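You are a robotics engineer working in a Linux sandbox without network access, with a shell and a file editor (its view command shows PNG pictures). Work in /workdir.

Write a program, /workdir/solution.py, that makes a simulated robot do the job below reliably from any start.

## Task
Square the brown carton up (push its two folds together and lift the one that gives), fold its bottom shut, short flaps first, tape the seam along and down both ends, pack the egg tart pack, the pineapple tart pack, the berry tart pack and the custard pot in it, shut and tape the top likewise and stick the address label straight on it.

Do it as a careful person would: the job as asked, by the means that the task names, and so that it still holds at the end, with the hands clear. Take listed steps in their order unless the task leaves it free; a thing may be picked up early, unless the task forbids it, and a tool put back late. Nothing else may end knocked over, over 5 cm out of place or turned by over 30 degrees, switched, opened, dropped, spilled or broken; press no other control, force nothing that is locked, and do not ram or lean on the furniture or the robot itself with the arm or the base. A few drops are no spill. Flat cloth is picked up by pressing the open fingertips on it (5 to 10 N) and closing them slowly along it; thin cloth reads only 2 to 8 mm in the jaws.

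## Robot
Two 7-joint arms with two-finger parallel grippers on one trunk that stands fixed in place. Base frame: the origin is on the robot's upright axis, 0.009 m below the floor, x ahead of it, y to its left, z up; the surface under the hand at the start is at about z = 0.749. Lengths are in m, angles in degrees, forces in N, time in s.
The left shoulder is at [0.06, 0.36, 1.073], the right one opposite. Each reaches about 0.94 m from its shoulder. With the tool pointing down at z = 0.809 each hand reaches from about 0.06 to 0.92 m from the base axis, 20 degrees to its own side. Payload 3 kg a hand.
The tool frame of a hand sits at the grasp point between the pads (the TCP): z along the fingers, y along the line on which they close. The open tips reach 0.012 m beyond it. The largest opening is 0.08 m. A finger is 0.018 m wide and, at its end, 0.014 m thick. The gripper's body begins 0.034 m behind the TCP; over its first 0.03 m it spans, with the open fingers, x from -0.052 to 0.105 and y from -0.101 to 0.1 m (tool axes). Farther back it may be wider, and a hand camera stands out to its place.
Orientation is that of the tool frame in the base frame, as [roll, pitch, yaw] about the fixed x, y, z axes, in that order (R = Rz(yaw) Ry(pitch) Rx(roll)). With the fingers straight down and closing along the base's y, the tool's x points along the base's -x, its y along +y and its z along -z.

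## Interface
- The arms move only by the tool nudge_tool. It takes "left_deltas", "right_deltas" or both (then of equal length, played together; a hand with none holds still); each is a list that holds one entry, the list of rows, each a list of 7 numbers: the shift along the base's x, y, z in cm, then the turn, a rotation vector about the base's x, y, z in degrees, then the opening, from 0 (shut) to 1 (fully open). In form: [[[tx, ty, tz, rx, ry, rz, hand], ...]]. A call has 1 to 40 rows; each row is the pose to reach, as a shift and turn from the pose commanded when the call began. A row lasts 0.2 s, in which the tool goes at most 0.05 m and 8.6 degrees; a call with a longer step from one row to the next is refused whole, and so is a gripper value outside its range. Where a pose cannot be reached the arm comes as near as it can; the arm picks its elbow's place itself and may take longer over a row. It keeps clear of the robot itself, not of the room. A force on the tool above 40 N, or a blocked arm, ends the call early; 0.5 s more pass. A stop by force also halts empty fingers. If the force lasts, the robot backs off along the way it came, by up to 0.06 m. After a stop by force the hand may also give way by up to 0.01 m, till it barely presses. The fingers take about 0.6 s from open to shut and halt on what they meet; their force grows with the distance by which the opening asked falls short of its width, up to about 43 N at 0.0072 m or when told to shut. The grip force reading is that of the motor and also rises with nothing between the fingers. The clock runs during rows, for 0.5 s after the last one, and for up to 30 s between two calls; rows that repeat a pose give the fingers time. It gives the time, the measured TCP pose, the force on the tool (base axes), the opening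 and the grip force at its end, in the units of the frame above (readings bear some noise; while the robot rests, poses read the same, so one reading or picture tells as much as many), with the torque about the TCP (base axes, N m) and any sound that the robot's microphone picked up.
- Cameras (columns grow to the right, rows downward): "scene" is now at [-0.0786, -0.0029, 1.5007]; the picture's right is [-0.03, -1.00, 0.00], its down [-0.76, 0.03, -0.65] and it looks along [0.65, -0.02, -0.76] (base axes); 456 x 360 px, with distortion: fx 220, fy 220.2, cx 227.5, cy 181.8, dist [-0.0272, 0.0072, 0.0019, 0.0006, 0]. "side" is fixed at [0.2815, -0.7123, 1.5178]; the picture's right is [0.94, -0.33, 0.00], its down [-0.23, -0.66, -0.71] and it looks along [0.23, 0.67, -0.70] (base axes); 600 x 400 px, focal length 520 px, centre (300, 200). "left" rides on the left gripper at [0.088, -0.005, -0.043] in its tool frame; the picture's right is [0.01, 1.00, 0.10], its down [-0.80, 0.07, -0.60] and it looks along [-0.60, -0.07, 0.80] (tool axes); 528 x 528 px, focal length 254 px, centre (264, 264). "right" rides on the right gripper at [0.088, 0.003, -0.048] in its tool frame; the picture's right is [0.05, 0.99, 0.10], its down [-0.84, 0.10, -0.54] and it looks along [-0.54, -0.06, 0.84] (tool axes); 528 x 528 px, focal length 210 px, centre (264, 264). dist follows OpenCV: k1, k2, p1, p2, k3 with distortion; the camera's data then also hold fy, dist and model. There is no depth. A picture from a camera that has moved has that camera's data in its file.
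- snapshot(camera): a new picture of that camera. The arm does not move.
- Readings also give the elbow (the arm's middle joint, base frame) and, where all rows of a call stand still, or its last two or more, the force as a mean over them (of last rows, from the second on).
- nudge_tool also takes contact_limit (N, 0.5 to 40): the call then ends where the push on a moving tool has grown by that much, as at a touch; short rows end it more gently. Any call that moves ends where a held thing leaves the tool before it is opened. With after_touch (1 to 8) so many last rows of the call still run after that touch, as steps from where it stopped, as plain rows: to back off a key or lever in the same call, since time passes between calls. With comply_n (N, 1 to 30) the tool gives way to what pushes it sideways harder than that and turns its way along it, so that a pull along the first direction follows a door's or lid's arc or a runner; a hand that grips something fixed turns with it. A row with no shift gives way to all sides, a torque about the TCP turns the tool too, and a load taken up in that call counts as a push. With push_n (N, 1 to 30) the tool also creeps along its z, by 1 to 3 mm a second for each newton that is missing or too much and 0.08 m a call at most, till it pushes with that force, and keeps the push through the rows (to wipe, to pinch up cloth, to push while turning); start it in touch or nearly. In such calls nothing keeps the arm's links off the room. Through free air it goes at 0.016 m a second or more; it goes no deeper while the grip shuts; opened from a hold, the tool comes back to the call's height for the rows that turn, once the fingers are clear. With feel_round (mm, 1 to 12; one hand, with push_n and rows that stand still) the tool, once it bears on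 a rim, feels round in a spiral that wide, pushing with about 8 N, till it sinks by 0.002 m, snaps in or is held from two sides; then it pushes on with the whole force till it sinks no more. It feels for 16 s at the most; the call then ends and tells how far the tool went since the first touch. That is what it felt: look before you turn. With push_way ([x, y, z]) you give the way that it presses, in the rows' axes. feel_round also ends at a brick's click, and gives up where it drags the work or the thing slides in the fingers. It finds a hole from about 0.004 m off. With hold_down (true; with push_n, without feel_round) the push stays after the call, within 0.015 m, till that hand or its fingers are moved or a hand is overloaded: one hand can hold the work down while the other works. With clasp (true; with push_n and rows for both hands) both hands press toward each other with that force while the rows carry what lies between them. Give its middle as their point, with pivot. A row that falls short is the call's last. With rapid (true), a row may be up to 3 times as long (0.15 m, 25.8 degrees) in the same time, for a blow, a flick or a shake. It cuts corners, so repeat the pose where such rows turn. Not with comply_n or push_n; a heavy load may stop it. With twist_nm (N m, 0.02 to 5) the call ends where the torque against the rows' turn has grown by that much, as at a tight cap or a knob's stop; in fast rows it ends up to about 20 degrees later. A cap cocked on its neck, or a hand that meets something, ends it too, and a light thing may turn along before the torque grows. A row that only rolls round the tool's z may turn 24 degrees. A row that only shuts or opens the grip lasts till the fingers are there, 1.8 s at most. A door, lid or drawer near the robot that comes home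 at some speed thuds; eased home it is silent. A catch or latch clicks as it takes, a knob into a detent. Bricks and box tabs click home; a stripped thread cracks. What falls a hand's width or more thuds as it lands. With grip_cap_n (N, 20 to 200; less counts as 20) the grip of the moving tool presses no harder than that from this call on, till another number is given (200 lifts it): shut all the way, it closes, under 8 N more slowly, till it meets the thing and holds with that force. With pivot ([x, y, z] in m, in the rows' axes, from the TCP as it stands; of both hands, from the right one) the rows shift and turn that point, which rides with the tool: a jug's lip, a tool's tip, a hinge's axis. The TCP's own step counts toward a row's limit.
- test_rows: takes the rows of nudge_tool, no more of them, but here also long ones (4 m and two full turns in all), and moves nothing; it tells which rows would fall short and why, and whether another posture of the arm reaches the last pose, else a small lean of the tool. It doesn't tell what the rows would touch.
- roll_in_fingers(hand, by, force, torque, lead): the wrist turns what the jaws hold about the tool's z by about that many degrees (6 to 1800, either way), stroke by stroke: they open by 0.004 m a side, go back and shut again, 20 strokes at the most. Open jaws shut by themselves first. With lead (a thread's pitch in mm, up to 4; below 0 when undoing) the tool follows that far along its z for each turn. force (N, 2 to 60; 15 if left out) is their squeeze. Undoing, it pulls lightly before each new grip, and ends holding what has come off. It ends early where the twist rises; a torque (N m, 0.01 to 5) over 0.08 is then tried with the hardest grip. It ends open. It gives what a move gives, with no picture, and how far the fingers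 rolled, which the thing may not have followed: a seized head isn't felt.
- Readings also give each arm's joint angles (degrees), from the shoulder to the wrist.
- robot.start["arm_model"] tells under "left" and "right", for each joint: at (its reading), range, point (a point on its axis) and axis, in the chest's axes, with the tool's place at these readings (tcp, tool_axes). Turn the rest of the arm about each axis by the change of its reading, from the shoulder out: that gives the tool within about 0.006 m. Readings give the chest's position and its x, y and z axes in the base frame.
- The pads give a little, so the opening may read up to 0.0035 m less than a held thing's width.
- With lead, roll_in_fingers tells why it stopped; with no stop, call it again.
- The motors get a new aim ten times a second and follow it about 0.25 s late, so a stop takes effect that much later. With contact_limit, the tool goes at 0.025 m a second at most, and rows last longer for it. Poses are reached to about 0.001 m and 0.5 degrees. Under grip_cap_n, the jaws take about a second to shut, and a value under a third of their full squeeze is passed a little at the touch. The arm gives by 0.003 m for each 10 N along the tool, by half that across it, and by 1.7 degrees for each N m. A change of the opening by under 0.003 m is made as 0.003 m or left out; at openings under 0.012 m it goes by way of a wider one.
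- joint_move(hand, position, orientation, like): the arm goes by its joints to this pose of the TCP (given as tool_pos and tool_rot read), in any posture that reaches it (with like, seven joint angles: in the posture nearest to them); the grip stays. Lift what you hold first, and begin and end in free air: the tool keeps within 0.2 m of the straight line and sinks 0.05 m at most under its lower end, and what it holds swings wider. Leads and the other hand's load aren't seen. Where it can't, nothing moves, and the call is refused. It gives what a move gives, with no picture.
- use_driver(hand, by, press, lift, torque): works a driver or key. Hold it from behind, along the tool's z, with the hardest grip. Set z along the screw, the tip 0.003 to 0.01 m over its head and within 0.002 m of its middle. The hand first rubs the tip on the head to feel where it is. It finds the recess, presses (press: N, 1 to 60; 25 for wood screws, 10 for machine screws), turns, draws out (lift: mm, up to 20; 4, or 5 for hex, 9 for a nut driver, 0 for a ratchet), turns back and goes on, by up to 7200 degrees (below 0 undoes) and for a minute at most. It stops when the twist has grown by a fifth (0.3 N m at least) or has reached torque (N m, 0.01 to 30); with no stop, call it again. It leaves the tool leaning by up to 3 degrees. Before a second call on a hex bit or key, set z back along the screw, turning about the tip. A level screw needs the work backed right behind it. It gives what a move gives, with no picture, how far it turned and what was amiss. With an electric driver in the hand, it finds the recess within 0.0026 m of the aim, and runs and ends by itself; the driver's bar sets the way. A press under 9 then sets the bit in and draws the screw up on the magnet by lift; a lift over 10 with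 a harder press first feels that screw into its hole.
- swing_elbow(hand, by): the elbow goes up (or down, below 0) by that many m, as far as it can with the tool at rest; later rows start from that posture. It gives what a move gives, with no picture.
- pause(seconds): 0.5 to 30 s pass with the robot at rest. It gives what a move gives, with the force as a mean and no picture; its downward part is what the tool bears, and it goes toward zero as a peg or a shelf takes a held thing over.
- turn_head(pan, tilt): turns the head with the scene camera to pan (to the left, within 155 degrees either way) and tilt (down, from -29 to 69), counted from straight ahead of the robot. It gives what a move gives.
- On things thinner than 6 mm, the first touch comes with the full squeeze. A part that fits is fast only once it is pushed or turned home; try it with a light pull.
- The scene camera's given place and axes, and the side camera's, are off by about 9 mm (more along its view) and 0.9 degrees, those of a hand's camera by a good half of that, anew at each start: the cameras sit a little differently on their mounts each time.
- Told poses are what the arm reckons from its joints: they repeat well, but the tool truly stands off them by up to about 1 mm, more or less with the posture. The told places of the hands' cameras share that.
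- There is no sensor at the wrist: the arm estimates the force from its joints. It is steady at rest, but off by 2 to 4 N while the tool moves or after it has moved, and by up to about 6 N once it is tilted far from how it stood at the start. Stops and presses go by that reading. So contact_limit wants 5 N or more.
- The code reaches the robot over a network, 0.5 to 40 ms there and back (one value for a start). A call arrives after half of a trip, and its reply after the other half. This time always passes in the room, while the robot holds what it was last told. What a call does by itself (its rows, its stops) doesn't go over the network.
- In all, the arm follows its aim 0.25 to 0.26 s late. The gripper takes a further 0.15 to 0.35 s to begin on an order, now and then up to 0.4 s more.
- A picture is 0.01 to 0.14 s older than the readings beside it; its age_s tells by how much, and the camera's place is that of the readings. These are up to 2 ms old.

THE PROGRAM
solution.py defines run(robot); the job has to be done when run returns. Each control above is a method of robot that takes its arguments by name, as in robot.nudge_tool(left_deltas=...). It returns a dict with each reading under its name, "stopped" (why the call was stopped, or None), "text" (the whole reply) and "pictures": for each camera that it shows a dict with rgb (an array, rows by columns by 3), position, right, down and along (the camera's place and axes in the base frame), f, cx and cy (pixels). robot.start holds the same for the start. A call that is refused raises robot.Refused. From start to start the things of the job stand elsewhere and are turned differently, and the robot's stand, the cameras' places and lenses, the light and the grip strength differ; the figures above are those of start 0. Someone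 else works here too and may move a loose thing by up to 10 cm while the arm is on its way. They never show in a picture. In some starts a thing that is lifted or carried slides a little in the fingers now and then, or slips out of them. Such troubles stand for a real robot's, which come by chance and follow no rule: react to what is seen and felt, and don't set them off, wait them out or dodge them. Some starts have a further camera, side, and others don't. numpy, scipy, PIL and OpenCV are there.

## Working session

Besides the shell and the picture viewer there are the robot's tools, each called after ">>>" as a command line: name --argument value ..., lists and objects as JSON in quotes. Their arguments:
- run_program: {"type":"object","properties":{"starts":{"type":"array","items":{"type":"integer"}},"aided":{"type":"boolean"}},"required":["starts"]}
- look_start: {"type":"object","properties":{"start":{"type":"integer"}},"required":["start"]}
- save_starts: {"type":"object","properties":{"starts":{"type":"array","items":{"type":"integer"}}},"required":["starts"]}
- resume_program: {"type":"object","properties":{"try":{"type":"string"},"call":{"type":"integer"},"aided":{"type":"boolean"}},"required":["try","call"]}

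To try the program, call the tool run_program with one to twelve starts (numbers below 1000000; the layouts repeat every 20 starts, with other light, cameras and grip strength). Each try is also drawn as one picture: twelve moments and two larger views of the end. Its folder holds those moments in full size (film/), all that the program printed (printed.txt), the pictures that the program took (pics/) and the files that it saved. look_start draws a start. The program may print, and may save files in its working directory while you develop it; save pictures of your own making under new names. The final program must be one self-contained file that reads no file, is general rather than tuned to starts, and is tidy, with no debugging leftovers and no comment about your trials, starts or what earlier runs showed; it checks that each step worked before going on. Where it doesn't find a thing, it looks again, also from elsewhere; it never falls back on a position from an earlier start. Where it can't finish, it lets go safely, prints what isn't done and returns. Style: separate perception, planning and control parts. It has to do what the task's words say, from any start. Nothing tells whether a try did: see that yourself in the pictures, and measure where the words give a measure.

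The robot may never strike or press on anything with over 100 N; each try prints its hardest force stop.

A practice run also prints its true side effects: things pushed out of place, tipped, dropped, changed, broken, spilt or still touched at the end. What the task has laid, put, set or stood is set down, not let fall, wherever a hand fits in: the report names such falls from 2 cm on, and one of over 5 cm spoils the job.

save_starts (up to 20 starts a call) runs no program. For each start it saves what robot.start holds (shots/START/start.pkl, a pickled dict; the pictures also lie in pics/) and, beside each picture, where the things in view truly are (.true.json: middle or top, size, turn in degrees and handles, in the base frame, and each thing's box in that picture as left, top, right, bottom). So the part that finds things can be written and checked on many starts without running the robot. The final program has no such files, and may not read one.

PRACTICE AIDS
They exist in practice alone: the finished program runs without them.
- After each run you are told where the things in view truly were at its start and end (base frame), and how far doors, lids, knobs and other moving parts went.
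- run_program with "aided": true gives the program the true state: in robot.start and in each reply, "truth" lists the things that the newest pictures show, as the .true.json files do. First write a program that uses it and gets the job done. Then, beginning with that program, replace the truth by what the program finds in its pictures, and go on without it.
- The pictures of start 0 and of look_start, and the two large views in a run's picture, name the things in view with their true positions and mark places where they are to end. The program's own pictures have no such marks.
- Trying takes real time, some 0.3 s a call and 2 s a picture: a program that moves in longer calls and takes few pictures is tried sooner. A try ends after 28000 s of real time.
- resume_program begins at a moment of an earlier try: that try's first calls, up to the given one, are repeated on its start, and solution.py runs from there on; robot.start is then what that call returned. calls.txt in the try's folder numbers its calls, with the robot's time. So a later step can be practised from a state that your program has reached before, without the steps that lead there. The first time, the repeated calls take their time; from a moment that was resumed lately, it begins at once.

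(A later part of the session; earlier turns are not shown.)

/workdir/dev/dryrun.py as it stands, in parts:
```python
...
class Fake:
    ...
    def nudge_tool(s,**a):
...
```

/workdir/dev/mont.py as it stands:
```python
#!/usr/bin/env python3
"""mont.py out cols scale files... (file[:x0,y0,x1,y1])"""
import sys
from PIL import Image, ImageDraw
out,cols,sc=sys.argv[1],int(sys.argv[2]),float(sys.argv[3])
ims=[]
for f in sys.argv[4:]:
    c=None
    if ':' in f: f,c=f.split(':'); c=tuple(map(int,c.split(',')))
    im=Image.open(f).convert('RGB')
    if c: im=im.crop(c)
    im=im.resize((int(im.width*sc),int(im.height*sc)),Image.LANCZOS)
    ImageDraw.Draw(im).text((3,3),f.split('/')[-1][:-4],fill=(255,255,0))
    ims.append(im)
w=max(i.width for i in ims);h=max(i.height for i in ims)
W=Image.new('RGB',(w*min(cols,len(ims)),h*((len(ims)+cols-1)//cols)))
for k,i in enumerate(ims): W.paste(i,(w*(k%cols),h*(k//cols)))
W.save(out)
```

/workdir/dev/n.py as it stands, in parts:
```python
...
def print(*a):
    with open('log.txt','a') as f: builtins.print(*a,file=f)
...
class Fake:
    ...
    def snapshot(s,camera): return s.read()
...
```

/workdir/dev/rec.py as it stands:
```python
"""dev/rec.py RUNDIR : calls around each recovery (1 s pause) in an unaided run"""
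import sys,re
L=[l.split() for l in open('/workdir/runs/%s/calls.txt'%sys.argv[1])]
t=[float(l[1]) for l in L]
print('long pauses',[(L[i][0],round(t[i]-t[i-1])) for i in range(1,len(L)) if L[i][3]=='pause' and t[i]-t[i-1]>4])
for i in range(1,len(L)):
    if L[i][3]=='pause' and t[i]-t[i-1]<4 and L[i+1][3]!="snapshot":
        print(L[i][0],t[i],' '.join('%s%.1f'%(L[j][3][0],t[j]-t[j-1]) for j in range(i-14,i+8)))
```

```bash
cd /workdir && dev/mk && cp solution.py bak/final_093.py; ls runs | tail -1
```

```text
unused run
unused local __getitem__ measure
2294 lines; over 130: []
092_start3583
```

>>> run_program --starts '[31002,52004,77012,64014,18019,90015]'

```text
start 31002: the program ran to its end; ended at 1187 s after 706 calls; force stops 0; side effects: none; picture: runs/093_start31002/film.png
truly, at the start (base frame, m): brown carton middle [0.407, -0.009, 0.741], turned -87.0 degrees; egg tart pack middle [0.458, 0.231, 0.757], turned -73.0 degrees; brown carton inside top [0.363, -0.011, 0.823], turned -87.0 degrees; pineapple tart pack middle [0.633, 0.213, 0.757], turned -71.0 degrees; berry tart pack middle [0.359, 0.208, 0.757], turned 90.0 degrees; custard pot middle [0.668, 0.089, 0.77], turned 62.0 degrees; address label middle [0.732, -0.376, 0.814], turned -89.0 degrees; brown carton left top flap middle [0.493, 0.035, 0.748], turned to 0.0 degrees (shut 90.0, open 0.0); brown carton left wall middle [0.405, 0.031, 0.748], turned to 2.0 degrees (shut 90.0, open 0.0); brown carton front top flap middle [0.499, -0.005, 0.741], turned to 0.0 degrees (shut 90.0, open 0.0); brown carton back top flap middle [0.506, -0.164, 0.751], turned to 0.0 degrees (shut 90.0, open 0.0); folded white t-shirt middle [0.52, 0.458, 0.788], turned -94.0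 degrees; brown carton left bottom flap middle [0.318, 0.027, 0.748], turned to 0.0 degrees (shut 90.0, open 0.0); folded white t-shirt middle [0.531, 0.465, 0.768], turned -93.0 degrees; brown carton back wall middle [0.415, -0.169, 0.751], turned to 178.0 degrees (shut 90.0, open 0.0); folded white t-shirt middle [0.527, 0.456, 0.748], turned -95.0 degrees
truly, at the end (base frame, m): brown carton middle [0.592, 0.024, 0.792], turned -23.0 degrees; egg tart pack middle [0.482, -0.017, 0.764], turned -107.0 degrees; brown carton inside top [0.56, -0.051, 0.747], turned -23.0 degrees; pineapple tart pack middle [0.637, -0.077, 0.764], turned 67.0 degrees; berry tart pack middle [0.563, -0.049, 0.76], turned 68.0 degrees; custard pot middle [0.562, -0.048, 0.808], turned 134.0 degrees; address label middle [0.546, -0.088, 0.844], turned -114.0 degrees
truly, parts that move: brown carton left top flap turns from 90 (shut) to 0 (open) degrees: 0 at the start, 0 to 118.6 on the way, 89.9 at the end; brown carton left wall turns from 90 (shut) to 0 (open) degrees: 2 at the start, 2 to 135 on the way, 89.4 at the end; brown carton front top flap turns from 90 (shut) to 0 (open) degrees: 0 at the start, -87.2 to 90.3 on the way, 90.2 at the end; brown carton back top flap turns from 90 (shut) to 0 (open) degrees: 0 at the start, -87.6 to 90.3 on the way, 90.2 at the end; brown carton left bottom flap turns from 90 (shut) to 0 (open) degrees: 0 at the start, 0 to 143.8 on the way, 89.7 at the end; brown carton back wall turns from 90 (shut) to 0 (open) degrees: 178 at the start, 45 to 178 on the way, 90.6 at the end; brown carton front bottom flap turns from 90 (shut) to 0 (open) degrees: 0 at the start, 0 to 90.3 on the way, 90 at the end; brown carton back bottom flap turns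 from 90 (shut) to 0 (open) degrees: 0 at the start, 0 to 90.3 on the way, 90 at the end
The job is done.

start 52004: the program ran to its end; ended at 188 s after 109 calls; force stops 3, the hardest at 64 N; side effects: none; picture: runs/093_start52004/film.png
truly, at the start (base frame, m): brown carton middle [0.45, 0.073, 0.744], turned -92.0 degrees; egg tart pack middle [0.281, 0.254, 0.759], turned 102.0 degrees; brown carton inside top [0.405, 0.074, 0.825], turned -92.0 degrees; pineapple tart pack middle [0.394, 0.292, 0.759], turned 51.0 degrees; berry tart pack middle [0.653, 0.063, 0.759], turned -141.0 degrees; custard pot middle [0.586, 0.25, 0.77], turned -138.0 degrees; address label middle [0.822, -0.248, 0.817], turned -107.0 degrees; brown carton back top flap middle [0.536, -0.09, 0.753], turned to 0.0 degrees (shut 90.0, open 0.0); brown carton back wall middle [0.445, -0.087, 0.753], turned to 178.0 degrees (shut 90.0, open 0.0); red tape gun middle [0.501, -0.306, 0.771], turned 5.0 degrees; brown carton back bottom flap middle [0.353, -0.084, 0.753], turned to 0.0 degrees (shut 90.0, open 0.0); brown carton front top flap middle [0.541, 0.07, 0.744], turned to 0.0 degrees (shut 90.0, open 0.0); folded white t-shirt middle [0.446, 0.533, 0.791], turned -87.0 degrees; brown carton left top flap middle [0.539, 0.11, 0.75], turned to 0.0 degrees (shut 90.0, open 0.0); white t-shirt middle [0.775, 0.539, 0.788], its own corners (two of the hem, then the upper outer ends) [[0.876, 0.501, 0.744], [0.843, 0.518, 0.743], [0.87, 0.583, 0.773], [0.87, 0.569, 0.746]], the middle of its top edge [0.716, 0.557, 0.821], 12% lying open; brown carton left wall middle [0.451, 0.113, 0.75], turned to 2.0 degrees (shut 90.0, open 0.0)
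truly, at the end (base frame, m): brown carton middle [0.43, 0.01, 0.744], turned -92.0 degrees; egg tart pack middle [0.281, 0.254, 0.759], turned 102.0 degrees; brown carton inside top [0.385, 0.011, 0.825], turned -92.0 degrees; pineapple tart pack middle [0.394, 0.292, 0.759], turned 51.0 degrees; berry tart pack middle [0.47, 0.22, 0.759], turned -141.0 degrees; custard pot middle [0.586, 0.25, 0.77], turned -138.0 degrees; address label middle [0.822, -0.248, 0.817], turned -107.0 degrees; folded white t-shirt middle [0.446, 0.533, 0.791], turned -87.0 degrees; folded white t-shirt middle [0.456, 0.541, 0.771], turned -86.0 degrees
truly, parts that move: brown carton back top flap turns from 90 (shut) to 0 (open) degrees: 0 at the start, 0 to 0 on the way, 0 at the end; brown carton back wall turns from 90 (shut) to 0 (open) degrees: 178 at the start, 72.6 to 178 on the way, 138.3 at the end; brown carton back bottom flap turns from 90 (shut) to 0 (open) degrees: 0 at the start, 0 to 0 on the way, 0 at the end; brown carton front top flap turns from 90 (shut) to 0 (open) degrees: 0 at the start, 0 to 0 on the way, 0 at the end; brown carton left top flap turns from 90 (shut) to 0 (open) degrees: 0 at the start, 0 to 0 on the way, 0 at the end; brown carton left wall turns from 90 (shut) to 0 (open) degrees: 2 at the start, 2 to 107.4 on the way, 41.7 at the end; brown carton left bottom flap turns from 90 (shut) to 0 (open) degrees: 0 at the start, 0 to 0 on the way, 0 at the end; brown carton front bottom flap turns from 90 (shut) to 0 (open) degrees: 0 at the start, 0 to 1.1 on the way, 1.1 at the end
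Trouble: a move was cut short (stopped in row 2 (right hand): the force on the tool passed its limit at 40 N (the readings are from after the stop); the commanded pose is now the measured one).
Trouble: the arm was stopped (stopped (right hand): the force on the tool passed its limit at 64 N (the readings are from after the stop); the commanded pose is now the measured one).
Trouble: the arm was stopped (stopped (right hand): the force on the tool passed its limit at 55 N (the readings are from after the stop); the commanded pose is now the measured one).
Trouble: the work is out of the arms' reach.
Not done: square the carton up; bring the carton between the arms; turn the carton bottom up; fold the short flaps at the bottom; fold the long flaps at the bottom; tape the bottom; lay the carton on its side; stand the carton up; spread the top flaps; pack item 1 of 4; pack item 2 of 4; pack item 3 of 4; pack item 4 of 4; fold the short flaps at the top; fold the long flaps at the top; tape the top; turn the carton for the label; stick the label on.

start 77012: the program ran to its end; ended at 1277 s after 734 calls; force stops 0; side effects: none; picture: runs/093_start77012/film.png
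truly, at the start (base frame, m): brown carton middle [0.496, -0.103, 0.734], turned -95.0 degrees; egg tart pack middle [0.422, 0.11, 0.749], turned -77.0 degrees; brown carton inside top [0.452, -0.098, 0.816], turned -95.0 degrees; pineapple tart pack middle [0.557, 0.13, 0.749], turned 142.0 degrees; berry tart pack middle [0.695, -0.115, 0.749], turned -32.0 degrees; custard pot middle [0.691, 0.037, 0.76], turned -27.0 degrees; address label middle [0.738, -0.476, 0.808], turned -95.0 degrees; brown carton back top flap middle [0.573, -0.27, 0.744], turned to 0.0 degrees (shut 90.0, open 0.0); brown carton back wall middle [0.482, -0.262, 0.744], turned to 178.0 degrees (shut 90.0, open 0.0); brown carton back bottom flap middle [0.391, -0.253, 0.744], turned to 0.0 degrees (shut 90.0, open 0.0); brown carton front top flap middle [0.587, -0.111, 0.734], turned to 0.0 degrees (shut 90.0, open 0.0); red tape gun middle [0.474, -0.481, 0.761], turned 0.0 degrees; brown carton left top flap middle [0.587, -0.071, 0.741], turned to 0.0 degrees (shut 90.0, open 0.0); brown carton left wall middle [0.5, -0.063, 0.741], turned to 2.0 degrees (shut 90.0, open 0.0); brown carton front bottom flap middle [0.405, -0.094, 0.734], turned to 0.0 degrees (shut 90.0, open 0.0); brown carton left bottom flap middle [0.413, -0.055, 0.741], turned to 0.0 degrees (shut 90.0, open 0.0)
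truly, at the end (base frame, m): brown carton middle [0.592, 0.024, 0.785], turned -23.0 degrees; egg tart pack middle [0.479, -0.017, 0.757], turned 71.0 degrees; brown carton inside top [0.56, -0.051, 0.74], turned -23.0 degrees; pineapple tart pack middle [0.633, -0.08, 0.757], turned -114.0 degrees; berry tart pack middle [0.563, -0.05, 0.753], turned 67.0 degrees; custard pot middle [0.563, -0.049, 0.798], turned 49.0 degrees; address label middle [0.546, -0.091, 0.837], turned -112.0 degrees
truly, parts that move: brown carton back top flap turns from 90 (shut) to 0 (open) degrees: 0 at the start, -87.8 to 90.3 on the way, 90.2 at the end; brown carton back wall turns from 90 (shut) to 0 (open) degrees: 178 at the start, 45 to 178 on the way, 90.6 at the end; brown carton back bottom flap turns from 90 (shut) to 0 (open) degrees: 0 at the start, 0 to 90.3 on the way, 90 at the end; brown carton front top flap turns from 90 (shut) to 0 (open) degrees: 0 at the start, -86.5 to 90.3 on the way, 90.2 at the end; brown carton left top flap turns from 90 (shut) to 0 (open) degrees: 0 at the start, 0 to 118.3 on the way, 89.9 at the end; brown carton left wall turns from 90 (shut) to 0 (open) degrees: 2 at the start, 2 to 135 on the way, 89.4 at the end; brown carton front bottom flap turns from 90 (shut) to 0 (open) degrees: 0 at the start, 0 to 90.3 on the way, 90 at the end; brown carton left bottom flap turns from 90 (shut) to 0 (open) degrees: 0 at the start, 0 to 144.5 on the way, 89.7 at the end
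Trouble: a move was cut short (stopped in row 13 (right hand): the force on the tool changed by as much as was asked; the commanded pose now lies on the row's line, as far along as the tool got).
Trouble: a move was cut short (stopped in row 14 (right hand): the force on the tool changed by as much as was asked; the commanded pose now lies on the row's line, as far along as the tool got).
Trouble: a move was cut short (stopped in row 13 (right hand): the force on the tool changed by as much as was asked; the commanded pose now lies on the row's line, as far along as the tool got).
The job is done.

start 64014: the program ran to its end; ended at 1230 s after 734 calls; force stops 0; side effects: none; picture: runs/093_start64014/film.png
truly, at the start (base frame, m): brown carton middle [0.663, 0.035, 0.749], turned -125.0 degrees; egg tart pack middle [0.573, 0.277, 0.765], turned 68.0 degrees; brown carton inside top [0.626, 0.061, 0.831], turned -125.0 degrees; pineapple tart pack middle [0.696, 0.249, 0.765], turned -139.0 degrees; berry tart pack middle [0.452, 0.233, 0.765], turned 99.0 degrees; custard pot middle [0.778, 0.228, 0.775], turned 102.0 degrees; address label middle [0.863, -0.335, 0.823], turned -102.0 degrees; brown carton back wall middle [0.57, -0.096, 0.759], turned to 178.0 degrees (shut 90.0, open 0.0); brown carton back bottom flap middle [0.496, -0.043, 0.759], turned to 0.0 degrees (shut 90.0, open 0.0); brown carton back top flap middle [0.645, -0.148, 0.759], turned to 0.0 degrees (shut 90.0, open 0.0); brown carton left bottom flap middle [0.614, 0.118, 0.756], turned to 0.0 degrees (shut 90.0, open 0.0); folded white t-shirt middle [0.614, 0.519, 0.797], turned -91.0 degrees; folded white t-shirt middle [0.625, 0.527, 0.776],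 turned -90.0 degrees; brown carton front bottom flap middle [0.588, 0.088, 0.749], turned to 0.0 degrees (shut 90.0, open 0.0); folded white t-shirt middle [0.621, 0.518, 0.757], turned -92.0 degrees; brown carton left wall middle [0.686, 0.068, 0.756], turned to 2.0 degrees (shut 90.0, open 0.0)
truly, at the end (base frame, m): brown carton middle [0.592, 0.025, 0.8], turned -22.0 degrees; egg tart pack middle [0.487, -0.018, 0.772], turned -110.0 degrees; brown carton inside top [0.56, -0.051, 0.755], turned -22.0 degrees; pineapple tart pack middle [0.642, -0.08, 0.772], turned -114.0 degrees; berry tart pack middle [0.564, -0.048, 0.769], turned 68.0 degrees; custard pot middle [0.559, -0.054, 0.813], turned 121.0 degrees; address label middle [0.544, -0.089, 0.852], turned -113.0 degrees
truly, parts that move: brown carton back wall turns from 90 (shut) to 0 (open) degrees: 178 at the start, 45 to 178 on the way, 90.5 at the end; brown carton back bottom flap turns from 90 (shut) to 0 (open) degrees: 0 at the start, 0 to 90.3 on the way, 90 at the end; brown carton back top flap turns from 90 (shut) to 0 (open) degrees: 0 at the start, -88.4 to 90.3 on the way, 90.2 at the end; brown carton left bottom flap turns from 90 (shut) to 0 (open) degrees: 0 at the start, 0 to 144.9 on the way, 89.7 at the end; brown carton front bottom flap turns from 90 (shut) to 0 (open) degrees: 0 at the start, 0 to 90.3 on the way, 90 at the end; brown carton left wall turns from 90 (shut) to 0 (open) degrees: 2 at the start, 2 to 135 on the way, 89.5 at the end; brown carton left top flap turns from 90 (shut) to 0 (open) degrees: 0 at the start, 0 to 119.6 on the way, 89.9 at the end; brown carton front top flap turns from 90 (shut) to 0 (open) degrees: 0 at the start, -87 to 90.3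 on the way, 90.2 at the end
Trouble: a move was cut short (stopped in row 5 (left hand): the held thing left the tool; the commanded pose is now the measured one).
The job is done.

start 18019: the program ran to its end; ended at 1224 s after 721 calls; force stops 0; side effects: none; picture: runs/093_start18019/film.png
truly, at the start (base frame, m): brown carton middle [0.658, -0.056, 0.742], turned -90.0 degrees; egg tart pack middle [0.531, 0.155, 0.756], turned -87.0 degrees; brown carton inside top [0.613, -0.056, 0.823], turned -90.0 degrees; pineapple tart pack middle [0.639, 0.128, 0.756], turned -110.0 degrees; berry tart pack middle [0.743, 0.163, 0.756], turned -91.0 degrees; custard pot middle [0.867, -0.081, 0.767], turned 55.0 degrees; address label middle [0.875, -0.457, 0.815], turned -60.0 degrees; brown carton back bottom flap middle [0.568, -0.216, 0.751], turned to 0.0 degrees (shut 90.0, open 0.0); brown carton right bottom flap middle [0.572, -0.257, 0.745], turned to -0.0 degrees (shut 90.0, open 0.0); brown carton back wall middle [0.659, -0.216, 0.751], turned to 178.0 degrees (shut 90.0, open 0.0); brown carton right wall middle [0.659, -0.256, 0.745], turned to 2.0 degrees (shut 90.0, open 0.0); folded white t-shirt middle [0.685, 0.39, 0.789], turned -93.0 degrees; brown carton left bottom flap middle [0.57, -0.016, 0.748], turned to 0.0 degrees (shut 90.0, open 0.0); brown carton left wall middle [0.658, -0.016, 0.748], turned to 2.0 degrees (shut 90.0, open 0.0); red tape gun middle [0.62, -0.433, 0.769], turned 5.0 degrees; folded white t-shirt middle [0.696, 0.397, 0.769], turned -92.0 degrees
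truly, at the end (base frame, m): brown carton middle [0.591, 0.025, 0.792], turned -23.0 degrees; egg tart pack middle [0.493, -0.01, 0.763], turned 67.0 degrees; brown carton inside top [0.56, -0.051, 0.748], turned -23.0 degrees; pineapple tart pack middle [0.641, -0.083, 0.763], turned 65.0 degrees; custard pot middle [0.561, -0.047, 0.802], turned 78.0 degrees; address label middle [0.544, -0.087, 0.845], turned 68.0 degrees
truly, parts that move: brown carton back bottom flap turns from 90 (shut) to 0 (open) degrees: 0 at the start, 0 to 90.3 on the way, 90 at the end; brown carton right bottom flap turns from 90 (shut) to 0 (open) degrees: -0 at the start, -0 to 145.5 on the way, 89.7 at the end; brown carton back wall turns from 90 (shut) to 0 (open) degrees: 178 at the start, 45 to 178 on the way, 90.5 at the end; brown carton right wall turns from 90 (shut) to 0 (open) degrees: 2 at the start, 2 to 135 on the way, 89.5 at the end; brown carton left bottom flap turns from 90 (shut) to 0 (open) degrees: 0 at the start, 0 to 144.7 on the way, 89.7 at the end; brown carton left wall turns from 90 (shut) to 0 (open) degrees: 2 at the start, 2 to 135 on the way, 89.5 at the end; brown carton front bottom flap turns from 90 (shut) to 0 (open) degrees: 0 at the start, 0 to 90.3 on the way, 90 at the end; brown carton back top flap turns from 90 (shut) to 0 (open) degrees: 0 at the start, -88.1 to 90.3 on the way, 90.2 at the end
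The job is done.

start 90015: the program ran to its end; ended at 1304 s after 812 calls; force stops 0; side effects: none; picture: runs/093_start90015/film.png
truly, at the start (base frame, m): brown carton middle [0.508, 0.028, 0.743], turned -82.0 degrees; egg tart pack middle [0.772, 0.047, 0.759], turned -70.0 degrees; brown carton inside top [0.463, 0.022, 0.825], turned -82.0 degrees; pineapple tart pack middle [0.638, 0.278, 0.759], turned -128.0 degrees; berry tart pack middle [0.488, 0.25, 0.759], turned -172.0 degrees; custard pot middle [0.741, 0.325, 0.769], turned 122.0 degrees; address label middle [0.841, -0.251, 0.817], turned -115.0 degrees; folded white t-shirt middle [0.554, 0.518, 0.791], turned -86.0 degrees; folded white t-shirt middle [0.564, 0.527, 0.77], turned -85.0 degrees; folded white t-shirt middle [0.561, 0.517, 0.751], turned -87.0 degrees; brown carton back top flap middle [0.621, -0.118, 0.753], turned to 0.0 degrees (shut 90.0, open 0.0); red tape gun middle [0.596, -0.32, 0.771], turned 10.0 degrees; brown carton left top flap middle [0.589, 0.08, 0.75], turned to 0.0 degrees (shut 90.0, open 0.0); brown carton back wall middle [0.53, -0.13, 0.753], turned to 178.0 degrees (shut 90.0, open 0.0); brown carton right wall middle [0.536, -0.17, 0.746], turned to 2.0 degrees (shut 90.0, open 0.0); brown carton left wall middle [0.502, 0.068, 0.75], turned to 2.0 degrees (shut 90.0, open 0.0)
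truly, at the end (base frame, m): brown carton middle [0.591, 0.023, 0.794], turned -23.0 degrees; egg tart pack middle [0.482, -0.021, 0.767], turned 75.0 degrees; brown carton inside top [0.56, -0.052, 0.749], turned -23.0 degrees; pineapple tart pack middle [0.638, -0.08, 0.767], turned 66.0 degrees; berry tart pack middle [0.562, -0.049, 0.763], turned -112.0 degrees; custard pot middle [0.561, -0.05, 0.807], turned -130.0 degrees; address label middle [0.543, -0.09, 0.847], turned -112.0 degrees
truly, parts that move: brown carton back top flap turns from 90 (shut) to 0 (open) degrees: 0 at the start, -87.2 to 90.3 on the way, 90.2 at the end; brown carton left top flap turns from 90 (shut) to 0 (open) degrees: 0 at the start, 0 to 118.5 on the way, 89.9 at the end; brown carton back wall turns from 90 (shut) to 0 (open) degrees: 178 at the start, 45 to 178 on the way, 90.3 at the end; brown carton right wall turns from 90 (shut) to 0 (open) degrees: 2 at the start, 2 to 135 on the way, 89.7 at the end; brown carton left wall turns from 90 (shut) to 0 (open) degrees: 2 at the start, 2 to 135 on the way, 89.7 at the end; brown carton front top flap turns from 90 (shut) to 0 (open) degrees: 0 at the start, -87.1 to 90.3 on the way, 90.2 at the end; brown carton left bottom flap turns from 90 (shut) to 0 (open) degrees: 0 at the start, 0 to 145.6 on the way, 89.7 at the end; brown carton front bottom flap turns from 90 (shut) to 0 (open) degrees: 0 at the start, 0 to 90.3 on the way, 90 at the end
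Trouble: the arm was stopped (stopped (left hand): the held thing left the tool; the commanded pose is now the measured one).
The job is done.
```

```bash
cd /workdir; sed -n 44,109p runs/093_start52004/calls.txt | awk '{printf "%s:%s%.1f ", $1, substr($4,1,1), $2-p; p=$2}'; echo; ls runs/093_start52004/pics | grep png | tail -n +12 | tr '\n' ' '; echo; python3 dev/rec.py 093_start77012; sed -n '/^def squaring/,/^def [a-z_]*(/p' src/e_strokes.py; dev/lg 090_start4444 1 1 100
```

```text
44:j84.2 45:j1.8 46:j1.3 47:j1.4 48:j2.6 49:j2.8 50:p1.0 51:s0.0 52:s0.0 53:s0.0 54:n4.9 55:p1.0 56:s0.0 57:s0.0 58:s0.0 59:n1.6 60:n4.9 61:n5.5 62:n1.2 63:p1.5 64:n1.7 65:j1.1 66:p1.5 67:j1.2 68:p1.5 69:j2.5 70:j2.2 71:j2.1 72:n1.3 73:p1.0 74:s0.0 75:s0.1 76:s0.0 77:j4.1 78:j1.9 79:p1.0 80:s0.0 81:s0.0 82:p1.9 83:s0.0 84:s0.0 85:s0.0 86:n1.8 87:j2.1 88:j2.0 89:p1.0 90:s0.0 91:n3.8 92:p1.0 93:s0.0 94:n2.7 95:p1.0 96:s0.0 97:n1.6 98:n1.5 99:j10.3 100:n3.6 101:n3.0 102:n1.1 103:n1.1 104:p1.0 105:s0.0 106:n1.8 107:p1.7 108:j2.0 109:j2.7 
032_right.png 035_right.png 039_right.png 042_right.png 046_right.png 049_right.png 061_left.png 062_right.png 063_scene.png 067_left.png 068_right.png 069_scene.png 089_right.png 090_left.png 091_scene.png 096_right.png 097_scene.png 099_left.png 100_right.png 101_scene.png 106_right.png 110_right.png 113_right.png 124_right.png 
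long pauses [('66', 6), ('237', 8), ('260', 7), ('390', 6), ('563', 8), ('588', 6)]
97 188.8 j1.5 p1.0 s0.1 n3.8 p1.0 s0.0 n2.9 p1.0 s0.0 n1.9 n1.6 j11.9 j2.1 n3.1 p1.5 n1.7 j3.2 j2.3 j2.4 p1.0 s0.0 s0.1
116 223.6 p1.0 s0.0 s0.1 p1.1 s0.0 s0.1 s0.0 j3.1 p1.0 s0.1 s0.0 j11.5 j2.3 n3.3 p1.6 n1.7 j2.6 j1.7 j1.6 p1.0 s0.0 s0.1
135 255.1 p1.0 s0.0 s0.1 p1.1 s0.0 s0.1 s0.0 j2.3 p1.1 s0.0 s0.0 j11.2 j2.3 n3.2 p1.5 n1.8 j2.6 j2.2 j2.2 p1.1 s0.0 s0.1
def squaring(blank, press=0.005):
    """One hand bears against the -x fold; the other lifts the +x fold and bends the creases past square."""
    holder, lifter = HANDS if blank.frame[1, 0] < 0 else HANDS[::-1]

    def on_folds(angle, gap=0.0):
        swell = np.interp(angle, (0, 90), (0, 0.004))
        gap += swell + np.interp(angle, (15, 40), (-0.008, 0))
        slide, lean = 0.16 * (1 - cos(min(angle, 80))), np.interp(angle, (40, 75, 100), (3, 32, 46))
        radius = 0.16 - np.interp(angle, (90, 103, 140), (0, press, 0))
        low = shift(slide - blank.FOLD - gap, 0, np.interp(lean, (3, 32, 46), (0.003, 0.016, 0.031)))
        high = shift(0.04 + slide + gap + radius * cos(angle), 0, 0.004 + swell + radius * sin(angle))
        return {holder: blank.frame @ low @ turn(Y, -lean) @ tips((-FINGER_HALF, 0, 0), -Z, -X),
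                lifter: blank.frame @ high @ turn(Y, np.interp(angle, (10, 90), (-3, -45)))
                @ tips((FINGER_HALF, 0, -0.007), -Z, X)}

    beside, along = on_folds(2, 0.015), blank.frame[:3, 0]
    back = [up(0.003 + press) @ on_folds(angle)[lifter] for angle in (125, 110, 95, 80)]
    return {"near": [moved(beside, up(0.11)), moved(beside, up(0.02)), beside],
            "lift": [on_folds(angle) for angle in (2, 9, 15, 20, 30)],
            "raise": [on_folds(angle) for angle in (45, 60, 70, 80, 85, 90, 95, 100, 103)],
            "make way": solo(holder, [shift(way) @ on_folds(103)[holder]
                                      for way in (0.01 * Z - 0.015 * along, 0.2 * Z - 0.14 * along)]),
            "bend": solo(lifter, [on_folds(angle)[lifter] for angle in (110, 120, 129)]),
            "bend home": solo(lifter, [on_folds(140)[lifter]]),
            "leave": solo(lifter, back + [shift(0.03 * along + 0.05 * Z) @ back[-1]])}


def carry_path(carton, goal, lift):
== 1 square the carton up @42 t49 (95s)
 still#53 flat cart 0.69 off 4 err 0.7,-0.6,0.4 
 .54 feel_way([near][:-1]) L[-1,0,0] w50.0 R[0,0,1] w50.0 
 still#58 flat cart 0.61 off 5 err 0.7,-0.6,0.4 
 .59 near][-1: L[0,0,0] w50.0 R[0,0,2] w50.0 
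 .60 lift L[0,5,0] w50.0 R[1,-6,0] w50.0 lw30 
 .61 raise L[0,7,1] w50.0 R[-1,-4,19] w50.0 lw108 
 .62 make way][:1 L[-1,1,0] w50.0 lw101 
 .63 make way][1: L[-1,1,0] w50.0 lw100 
 .64 bend R[3,-1,2] w50.0 lw125 
 .65 touch(*[bend home],limit=10) R[2,-2,2] w50.0 lw135 !{'stopped': 'row 13 (right hand): touch'}
 .66 wait(5) L[-2,1,0] w50.0 R[2,-2,3] w50.0 lw135 
 .67 leave R[3,-2,-2] w50.0 
 see#75 carton rls 0.86 moved 23 err 0.6,-0.6,-0.1 
```

View /workdir/runs/093_start52004/film.png

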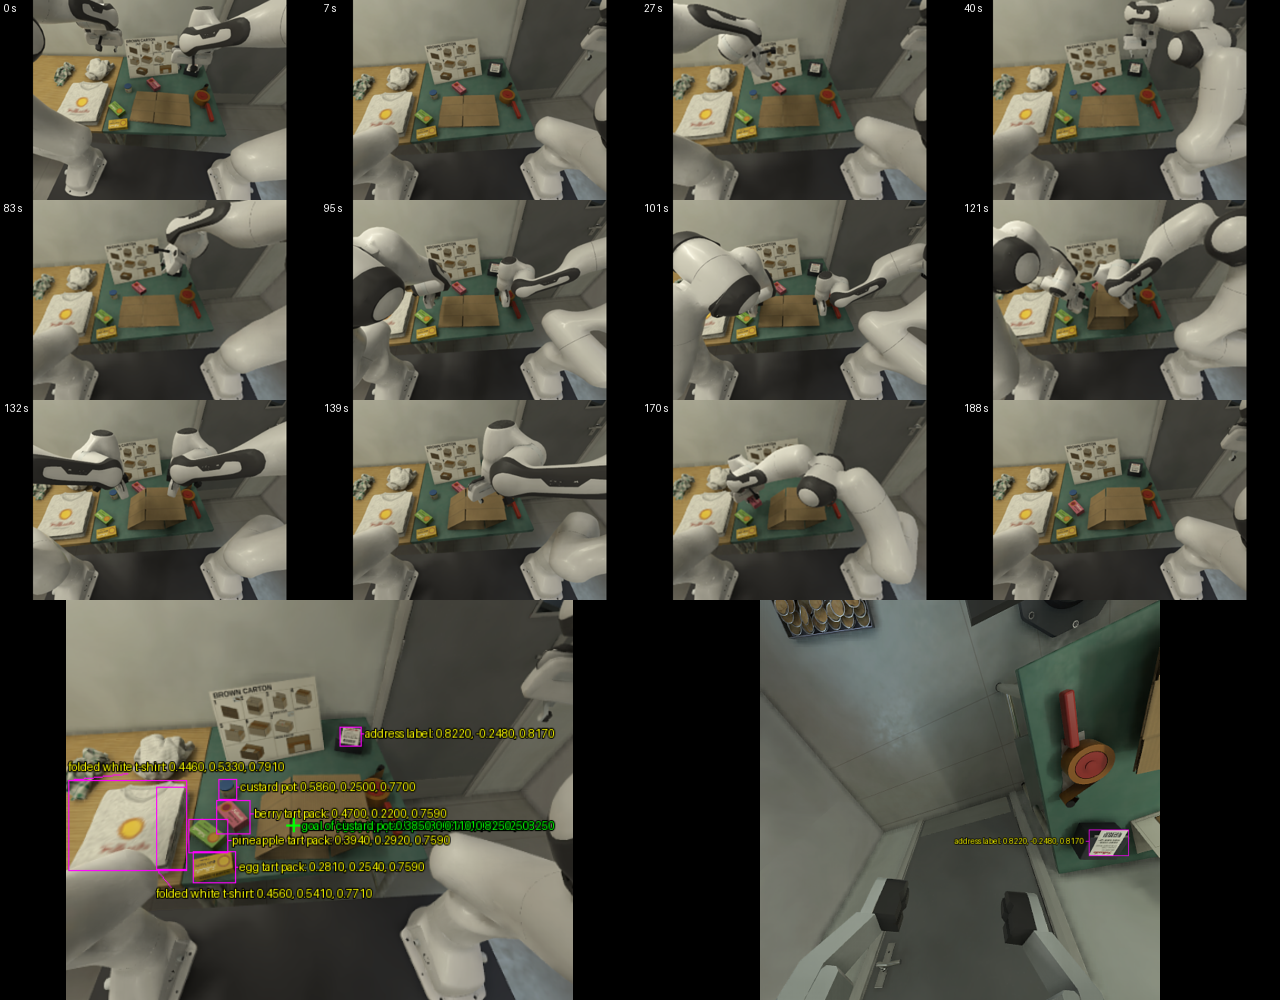

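```bash
cd /workdir
cat > solution.py <<'EOF'
import cv2
def run(robot):
    r=robot.start
    for h in ('left','right'): print(h,*[r[h+k] for k in ('_tool_pos','_tool_rot','_wrist_force','_joint angles')])
    for c in ('scene','left','right'):
        s=robot.snapshot(camera=c); cv2.imwrite('x_%s.png'%c,s['pictures'][c]['rgb'][...,::-1])
EOF
cp solution.py dev/probe.py; sed -n '/^class Blank/,/^class World/p' src/b_models.py; sed -n '/^class World/,$p' src/b_models.py; grep -h " \[raise\]\|raise\]" runs/08[47]_start*/log.txt runs/090_start*/log.txt | sed 's/.*R\[/[/; s/ w50.[0-9]//; s/ w49.[0-9]//' | tr '\n' ' '
```

```text
class Blank(Thing):
    """The carton while it lies flat, x toward the fold that gives: the one far from the slots in its upper layer."""
    FOLD = 0.2
    SLOTS = np.array([[(x, y, 0.01) for y in (-0.11, -0.09, -0.07, 0.07, 0.09, 0.11)] for x in np.arange(-0.046, -0.032, 0.001)])

    def __init__(self):
        super().__init__("flat carton", "brown")

    def blocks(self, bottom=0.0):
        return [Block(self.frame, (-0.196, -0.131, bottom), (0.199, 0.131, 0.0115)),
                Block(self.frame, (-self.FOLD, -0.05, bottom), (self.FOLD, 0.05, 0.0115))]

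    def coloured_blocks(self):
        return self.blocks(0.006)


class Carton(Thing):
    """The opened carton, x along its seams.

    `tip` is its turn about x: 0 upright, -90 with its top toward +y, -180 bottom up. `skew` is how far it is
    out of square. The flaps are named by their end and side; 0 is in line with the wall, 90 is shut.
    """
    HALF = np.array([0.1237, 0.0837])
    BOARD, WALL, FLAP = 0.004, 0.101, 0.08
    SIDES = {"+x": 0, "+y": 90, "-x": 180, "-y": 270}

    def __init__(self):
        flaps = {end + side: 0 for end in ("bottom", "top") for side in self.SIDES}
        super().__init__("carton", "brown", tip=-90, skew=0, **flaps)

    def _boards(self, middle):
        boards = []
        for side, angle in self.SIDES.items():
            short = side[1] == "x"
            way = turn(Z, angle)[:3, 0] * (self.HALF[int(not short)] - self.BOARD / 2)
            skew = turn(Z, self["skew"])
            wall = middle @ (shift(way) @ skew if short else shift(at(skew, way))) @ turn(Z, angle)
            corner = np.array([self.BOARD / 2, self.HALF[int(short)] - self.BOARD, self.WALL / 2])
            boards.append(Block(wall, -corner, corner))
            for end, over in (("top", 0), ("bottom", 180)):
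                hinge = wall @ turn(X, over) @ shift(0, 0, corner[2] - short * self.BOARD) @ turn(Y, -self[end + side])
                half = corner[0], corner[1] - short * 0.003
                boards.append(Block(hinge, (-half[0], -half[1], 0), (*half, self.FLAP)))
        return boards

    def middle(self):
        """The frame in the middle between its walls, z toward its top."""
        tipped = turn(X, self["tip"])
        return self.frame @ shift(0, 0, -min(board.corners()[:, 2].min() for board in self._boards(tipped))) @ tipped

    def blocks(self):
        return self._boards(self.middle())

    def unsettled(self):
        return ("skew",) if self["tip"] == -90 or abs(self["skew"]) > 1.5 else ()

    def bent(self, end, **angles):
        """A copy with the short (x) or long (y) flaps at an end bent to an angle."""
        return self.but(**{end + sign + axis: angle for axis, angle in angles.items() for sign in "+-"})

    def stands_open(self):
        return self["tip"] == -360 and self["top+y"] < 80

    def upper_end(self):
        return "bottom" if self["tip"] == -180 else "top"

    def deck(self):
        """The level frame in the middle of its upper face, flaps shut."""
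        rise = (self.WALL + self.BOARD) / 2 if self["tip"] % 180 == 0 else self.HALF[1]
        return pose(self.middle()[:3, 3] + rise * Z, self.frame[:3, :3])

    def seam_end(self, end):
        """The level frame at an end (-1 or 1) of the upper seam, x outward."""
        return self.deck() @ turn(Z, 90 - 90 * end) @ shift(self.HALF[0], 0, 0)


class World:
class World:
    """What is known of the table and the things on it."""

    def __init__(self):
        self.goods = [Pack("egg tart pack", "yellow"), Pack("pineapple tart pack", "lime"),
                      Pack("berry tart pack", "pink"), Pot()]
        self.carton, self.gun, self.label = Blank(), Gun(), Label()
        self.table, self.feeder, self.height = None, None, 0.745
        # Until the table has been seen, the arms keep well above it.
        self.fixed = [Block(pose(), (0.2, -1, 0), (1.3, 1, 0.84)), Block(pose(), (0.78, -1, 0), (1.3, 1, 1.02))]
        self.packed, self.held = [], {}    # held: {hand: (thing, the tool's pose in the thing's frame)}

    def loose(self):
        """The things on the table that a hand can set elsewhere."""
        away = self.packed + [thing for thing, _ in self.held.values()]
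        return [thing for thing in [self.gun] + self.goods if thing not in away]

    def blocks(self, but_for=None):
        things = self.loose() + [self.carton] if self.table else []
        return [block for thing in things if thing is not but_for for block in thing.blocks()]

    def obstacles(self, but_for=None):
        return self.fixed + self.blocks(but_for)

    def hiding(self, thing):
        """The blocks that may stand between a camera and a thing."""
        return [block for other in self.goods + [self.gun, self.carton] if other.main_colour != thing.main_colour
                for block in other.blocks()]

    def lose(self, hand):
        """What a hand held has left it, and should lie about under it."""
        thing, _ = self.held.pop(hand)
        thing.frame = flat(*thing.frame[:2, 3], self.height, yaw_of(thing.frame))

    def load(self, hand, but_for=None):
        """What a hand holds, as balls in its tool frame."""
        thing, grip = self.held.get(hand, (but_for, None))
        if thing is but_for:
            return NO_BALLS
        return thing.but(inv(grip)).balls()


[2, -1, 29] lw108  [0, 0, 13] lw110  [-3, 0, 17] lw110  [-2, -2, 21] lw107  [-2, -2, 20] lw108  [-2, 1, 26] lw107  [-3, -6, 11] w51.4 lw107  [-4, -6, 13] w51.4 lw107  [-1, -4, 14] w51.4 lw107  [-2, -5, 16] w51.4 lw107  [0, 0, 18] lw108  [-4, -4, 5] lw106  [-5, -3, 6] lw106  [-4, -3, 5] lw108  [-5, -2, 3] lw109  [-6, -1, 24] lw108  [-5, -2, 19] lw107  [2, 0, 4] lw111  [2, 1, 5] lw111  [2, 1, 6] lw111  [0, 1, 9] lw111  [-3, 2, 20] lw107  [-2, -2, 14] lw109  [-4, -1, 18] lw109  [0, 0, 29] lw107  [-1, -4, 19] lw108  [0, -1, 18] lw107  [-2, 1, 26] lw107  [0, -1, 21] lw109  
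```

>>> resume_program --try "093_start52004" --call 61 --aided true

```text
start 52004: the program ran to its end; ended at 113 s after 3 calls; force stops 0; side effects: order carton right is still touched; order carton back is still touched; order carton left is still touched; picture: runs/094_start52004/film.png
truly, at the start (base frame, m): brown carton middle [0.45, 0.073, 0.744], turned -92.0 degrees; egg tart pack middle [0.281, 0.254, 0.759], turned 102.0 degrees; brown carton inside top [0.405, 0.074, 0.825], turned -92.0 degrees; pineapple tart pack middle [0.394, 0.292, 0.759], turned 51.0 degrees; berry tart pack middle [0.653, 0.063, 0.759], turned -141.0 degrees; custard pot middle [0.586, 0.25, 0.77], turned -138.0 degrees; address label middle [0.822, -0.248, 0.817], turned -107.0 degrees; brown carton back top flap middle [0.536, -0.09, 0.753], turned to 0.0 degrees (shut 90.0, open 0.0); brown carton back wall middle [0.445, -0.087, 0.753], turned to 178.0 degrees (shut 90.0, open 0.0); red tape gun middle [0.501, -0.306, 0.771], turned 5.0 degrees; brown carton back bottom flap middle [0.353, -0.084, 0.753], turned to 0.0 degrees (shut 90.0, open 0.0); brown carton front top flap middle [0.541, 0.07, 0.744], turned to 0.0 degrees (shut 90.0, open 0.0); folded white t-shirt middle [0.446, 0.533, 0.791], turned -87.0 degrees; brown carton left top flap middle [0.539, 0.11, 0.75], turned to 0.0 degrees (shut 90.0, open 0.0); white t-shirt middle [0.775, 0.539, 0.788], its own corners (two of the hem, then the upper outer ends) [[0.876, 0.501, 0.744], [0.843, 0.518, 0.743], [0.87, 0.583, 0.773], [0.87, 0.569, 0.746]], the middle of its top edge [0.716, 0.557, 0.821], 12% lying open; brown carton left wall middle [0.451, 0.113, 0.75], turned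 to 2.0 degrees (shut 90.0, open 0.0)
truly, at the end (base frame, m): brown carton middle [0.446, -0.056, 0.759], turned -92.0 degrees; egg tart pack middle [0.281, 0.254, 0.759], turned 102.0 degrees; brown carton inside top [0.402, -0.065, 0.84], turned -92.0 degrees; pineapple tart pack middle [0.394, 0.292, 0.759], turned 51.0 degrees; berry tart pack middle [0.653, 0.063, 0.759], turned -141.0 degrees; custard pot middle [0.586, 0.25, 0.77], turned -138.0 degrees; address label middle [0.822, -0.248, 0.817], turned -107.0 degrees; brown carton left wall middle [0.451, 0.078, 0.854], turned to 107.4 degrees (shut 90.0, open 0.0); brown carton right wall middle [0.443, -0.163, 0.825], turned to 107.4 degrees (shut 90.0, open 0.0); brown carton left bottom flap middle [0.363, 0.081, 0.854], turned to 0.0 degrees (shut 90.0, open 0.0); brown carton left top flap middle [0.538, 0.076, 0.854], turned to 0.0 degrees (shut 90.0, open 0.0); brown carton back wall middle [0.447, -0.029, 0.92], turned to 72.6 degrees (shut 90.0, open 0.0); brown carton right bottom flap middle [0.356, -0.161, 0.824], turned to -0.0 degrees (shut 90.0, open 0.0); brown carton right top flap middle [0.53, -0.166, 0.824], turned to -0.0 degrees (shut 90.0, open 0.0); brown carton back bottom flap middle [0.356, -0.026, 0.92], turned to 0.0 degrees (shut 90.0, open 0.0); brown carton back top flap middle [0.539, -0.031, 0.92], turned to 0.0 degrees (shut 90.0, open 0.0)
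truly, parts that move: brown carton back top flap turns from 90 (shut) to 0 (open) degrees: 0 at the start, 0 to 0 on the way, 0 at the end; brown carton back wall turns from 90 (shut) to 0 (open) degrees: 178 at the start, 72.6 to 178 on the way, 72.6 at the end; brown carton back bottom flap turns from 90 (shut) to 0 (open) degrees: 0 at the start, 0 to 0 on the way, 0 at the end; brown carton front top flap turns from 90 (shut) to 0 (open) degrees: 0 at the start, 0 to 0 on the way, 0 at the end; brown carton left top flap turns from 90 (shut) to 0 (open) degrees: 0 at the start, 0 to 0 on the way, 0 at the end; brown carton left wall turns from 90 (shut) to 0 (open) degrees: 2 at the start, 2 to 107.4 on the way, 107.4 at the end; brown carton left bottom flap turns from 90 (shut) to 0 (open) degrees: 0 at the start, 0 to 0 on the way, 0 at the end; brown carton front bottom flap turns from 90 (shut) to 0 (open) degrees: 0 at the start, 0 to 0.1 on the way, 0.1 at the end
left [0.4493, 0.0813, 0.7768] [179.8, 46.1, 88.3] [0.0, 4.6, 4.0] [61.4, 30.6, -33.7, 138.2, 105.2, 55.3, -153.5]
right [0.4432, -0.1488, 0.9181] [180.0, -44.1, -91.9] [-1.1, -1.9, 24.9] [-25.9, 36.7, 72.8, 124.7, -55.0, 96.1, -10.8]
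```

```bash
cd /workdir && cp bak/final_093.py solution.py
```

```text
(no output)
```

```bash
cd /workdir && cat > solution.py <<'EOF'
def run(robot):
    def say(r):
        T={t['name']:t for t in r.get('truth',[])}; g=lambda n:T.get('brown carton'+n,{})
        print((r['stopped'] or '')[:28],r['left_wrist_force'],r['right_wrist_force'],g(' left wall').get('centre'),g(' right wall').get('centre'),g(' left wall').get('now'))
    for k in range(5):
        r=robot.nudge_tool(left_deltas=[[[0.01,0.3,0.2,0,0,0,0.625]]]); say(r)
        if r['stopped']: break
EOF
```

```text
(no output)
```

>>> resume_program --try "093_start52004" --call 61 --aided true

```text
start 52004: the program ran to its end; ended at 117 s after 5 calls; force stops 0; side effects: order carton right is still touched; order carton left is still touched; picture: runs/095_start52004/film.png
truly, at the start (base frame, m): brown carton middle [0.45, 0.073, 0.744], turned -92.0 degrees; egg tart pack middle [0.281, 0.254, 0.759], turned 102.0 degrees; brown carton inside top [0.405, 0.074, 0.825], turned -92.0 degrees; pineapple tart pack middle [0.394, 0.292, 0.759], turned 51.0 degrees; berry tart pack middle [0.653, 0.063, 0.759], turned -141.0 degrees; custard pot middle [0.586, 0.25, 0.77], turned -138.0 degrees; address label middle [0.822, -0.248, 0.817], turned -107.0 degrees; brown carton back top flap middle [0.536, -0.09, 0.753], turned to 0.0 degrees (shut 90.0, open 0.0); brown carton back wall middle [0.445, -0.087, 0.753], turned to 178.0 degrees (shut 90.0, open 0.0); red tape gun middle [0.501, -0.306, 0.771], turned 5.0 degrees; brown carton back bottom flap middle [0.353, -0.084, 0.753], turned to 0.0 degrees (shut 90.0, open 0.0); brown carton front top flap middle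 [0.541, 0.07, 0.744], turned to 0.0 degrees (shut 90.0, open 0.0); folded white t-shirt middle [0.446, 0.533, 0.791], turned -87.0 degrees; brown carton left top flap middle [0.539, 0.11, 0.75], turned to 0.0 degrees (shut 90.0, open 0.0); white t-shirt middle [0.775, 0.539, 0.788], its own corners (two of the hem, then the upper outer ends) [[0.876, 0.501, 0.744], [0.843, 0.518, 0.743], [0.87, 0.583, 0.773], [0.87, 0.569, 0.746]], the middle of its top edge [0.716, 0.557, 0.821], 12% lying open; brown carton left wall middle [0.451, 0.113, 0.75], turned to 2.0 degrees (shut 90.0, open 0.0)
truly, at the end (base frame, m): brown carton middle [0.446, -0.055, 0.744], turned -92.0 degrees; egg tart pack middle [0.281, 0.254, 0.759], turned 102.0 degrees; pineapple tart pack middle [0.394, 0.292, 0.759], turned 51.0 degrees; berry tart pack middle [0.653, 0.063, 0.759], turned -141.0 degrees; custard pot middle [0.586, 0.25, 0.77], turned -138.0 degrees; address label middle [0.822, -0.248, 0.817], turned -107.0 degrees; brown carton left wall middle [0.45, 0.083, 0.824], turned to 101.3 degrees (shut 90.0, open 0.0); brown carton right wall middle [0.443, -0.161, 0.824], turned to 101.3 degrees (shut 90.0, open 0.0); brown carton left bottom flap middle [0.363, 0.085, 0.824], turned to 0.0 degrees (shut 90.0, open 0.0); brown carton left top flap middle [0.538, 0.08, 0.824], turned to 0.0 degrees (shut 90.0, open 0.0); brown carton right bottom flap middle [0.356, -0.158, 0.824], turned to -0.0 degrees (shut 90.0, open 0.0); brown carton right top flap middle [0.531, -0.164, 0.824], turned to -0.0 degrees (shut 90.0, open 0.0); brown carton back wall middle [0.447, -0.023, 0.904], turned to 78.7 degrees (shut 90.0, open 0.0); brown carton back bottom flap middle [0.356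, -0.021, 0.904], turned to 0.0 degrees (shut 90.0, open 0.0); brown carton back top flap middle [0.539, -0.026, 0.904], turned to 0.0 degrees (shut 90.0, open 0.0); brown carton front bottom flap middle [0.355, -0.052, 0.744], turned to 0.1 degrees (shut 90.0, open 0.0)
truly, parts that move: brown carton back top flap turns from 90 (shut) to 0 (open) degrees: 0 at the start, 0 to 0 on the way, 0 at the end; brown carton back wall turns from 90 (shut) to 0 (open) degrees: 178 at the start, 72.6 to 178 on the way, 78.7 at the end; brown carton back bottom flap turns from 90 (shut) to 0 (open) degrees: 0 at the start, 0 to 0 on the way, 0 at the end; brown carton front top flap turns from 90 (shut) to 0 (open) degrees: 0 at the start, 0 to 0 on the way, 0 at the end; brown carton left top flap turns from 90 (shut) to 0 (open) degrees: 0 at the start, 0 to 0 on the way, 0 at the end; brown carton left wall turns from 90 (shut) to 0 (open) degrees: 2 at the start, 2 to 107.4 on the way, 101.3 at the end; brown carton right wall turns from 90 (shut) to 0 (open) degrees: 107.4 at the start, 101.3 to 107.4 on the way, 101.3 at the end; brown carton left bottom flap turns from 90 (shut) to 0 (open) degrees: 0 at the start, 0 to 0 on the way, 0 at the end
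 [2.1, 1.5, 1.0] [-0.3, 0.3, 26.3] [0.451, 0.079, 0.851] [0.443, -0.163, 0.825] 107.0
 [0.7, 0.7, 1.3] [0.1, 0.5, 25.9] [0.45, 0.08, 0.846] [0.443, -0.163, 0.825] 105.9
 [0.0, 3.1, 2.0] [1.8, -4.4, 11.1] [0.45, 0.081, 0.833] [0.443, -0.162, 0.825] 102.8
 [0.7, 0.5, 1.6] [2.7, -0.8, 11.3] [0.45, 0.082, 0.831] [0.443, -0.161, 0.824] 102.9
 [-0.1, -0.5, 2.2] [2.5, 1.7, 7.6] [0.45, 0.083, 0.824] [0.443, -0.161, 0.824] 101.3
```

```bash
cd /workdir && cp bak/final_093.py solution.py; cd dev; python3 mont.py /workdir/v/m.png 3 0.9 ../runs/094_start52004/x_{scene,left,right}.png
```

```text
(no output)
```

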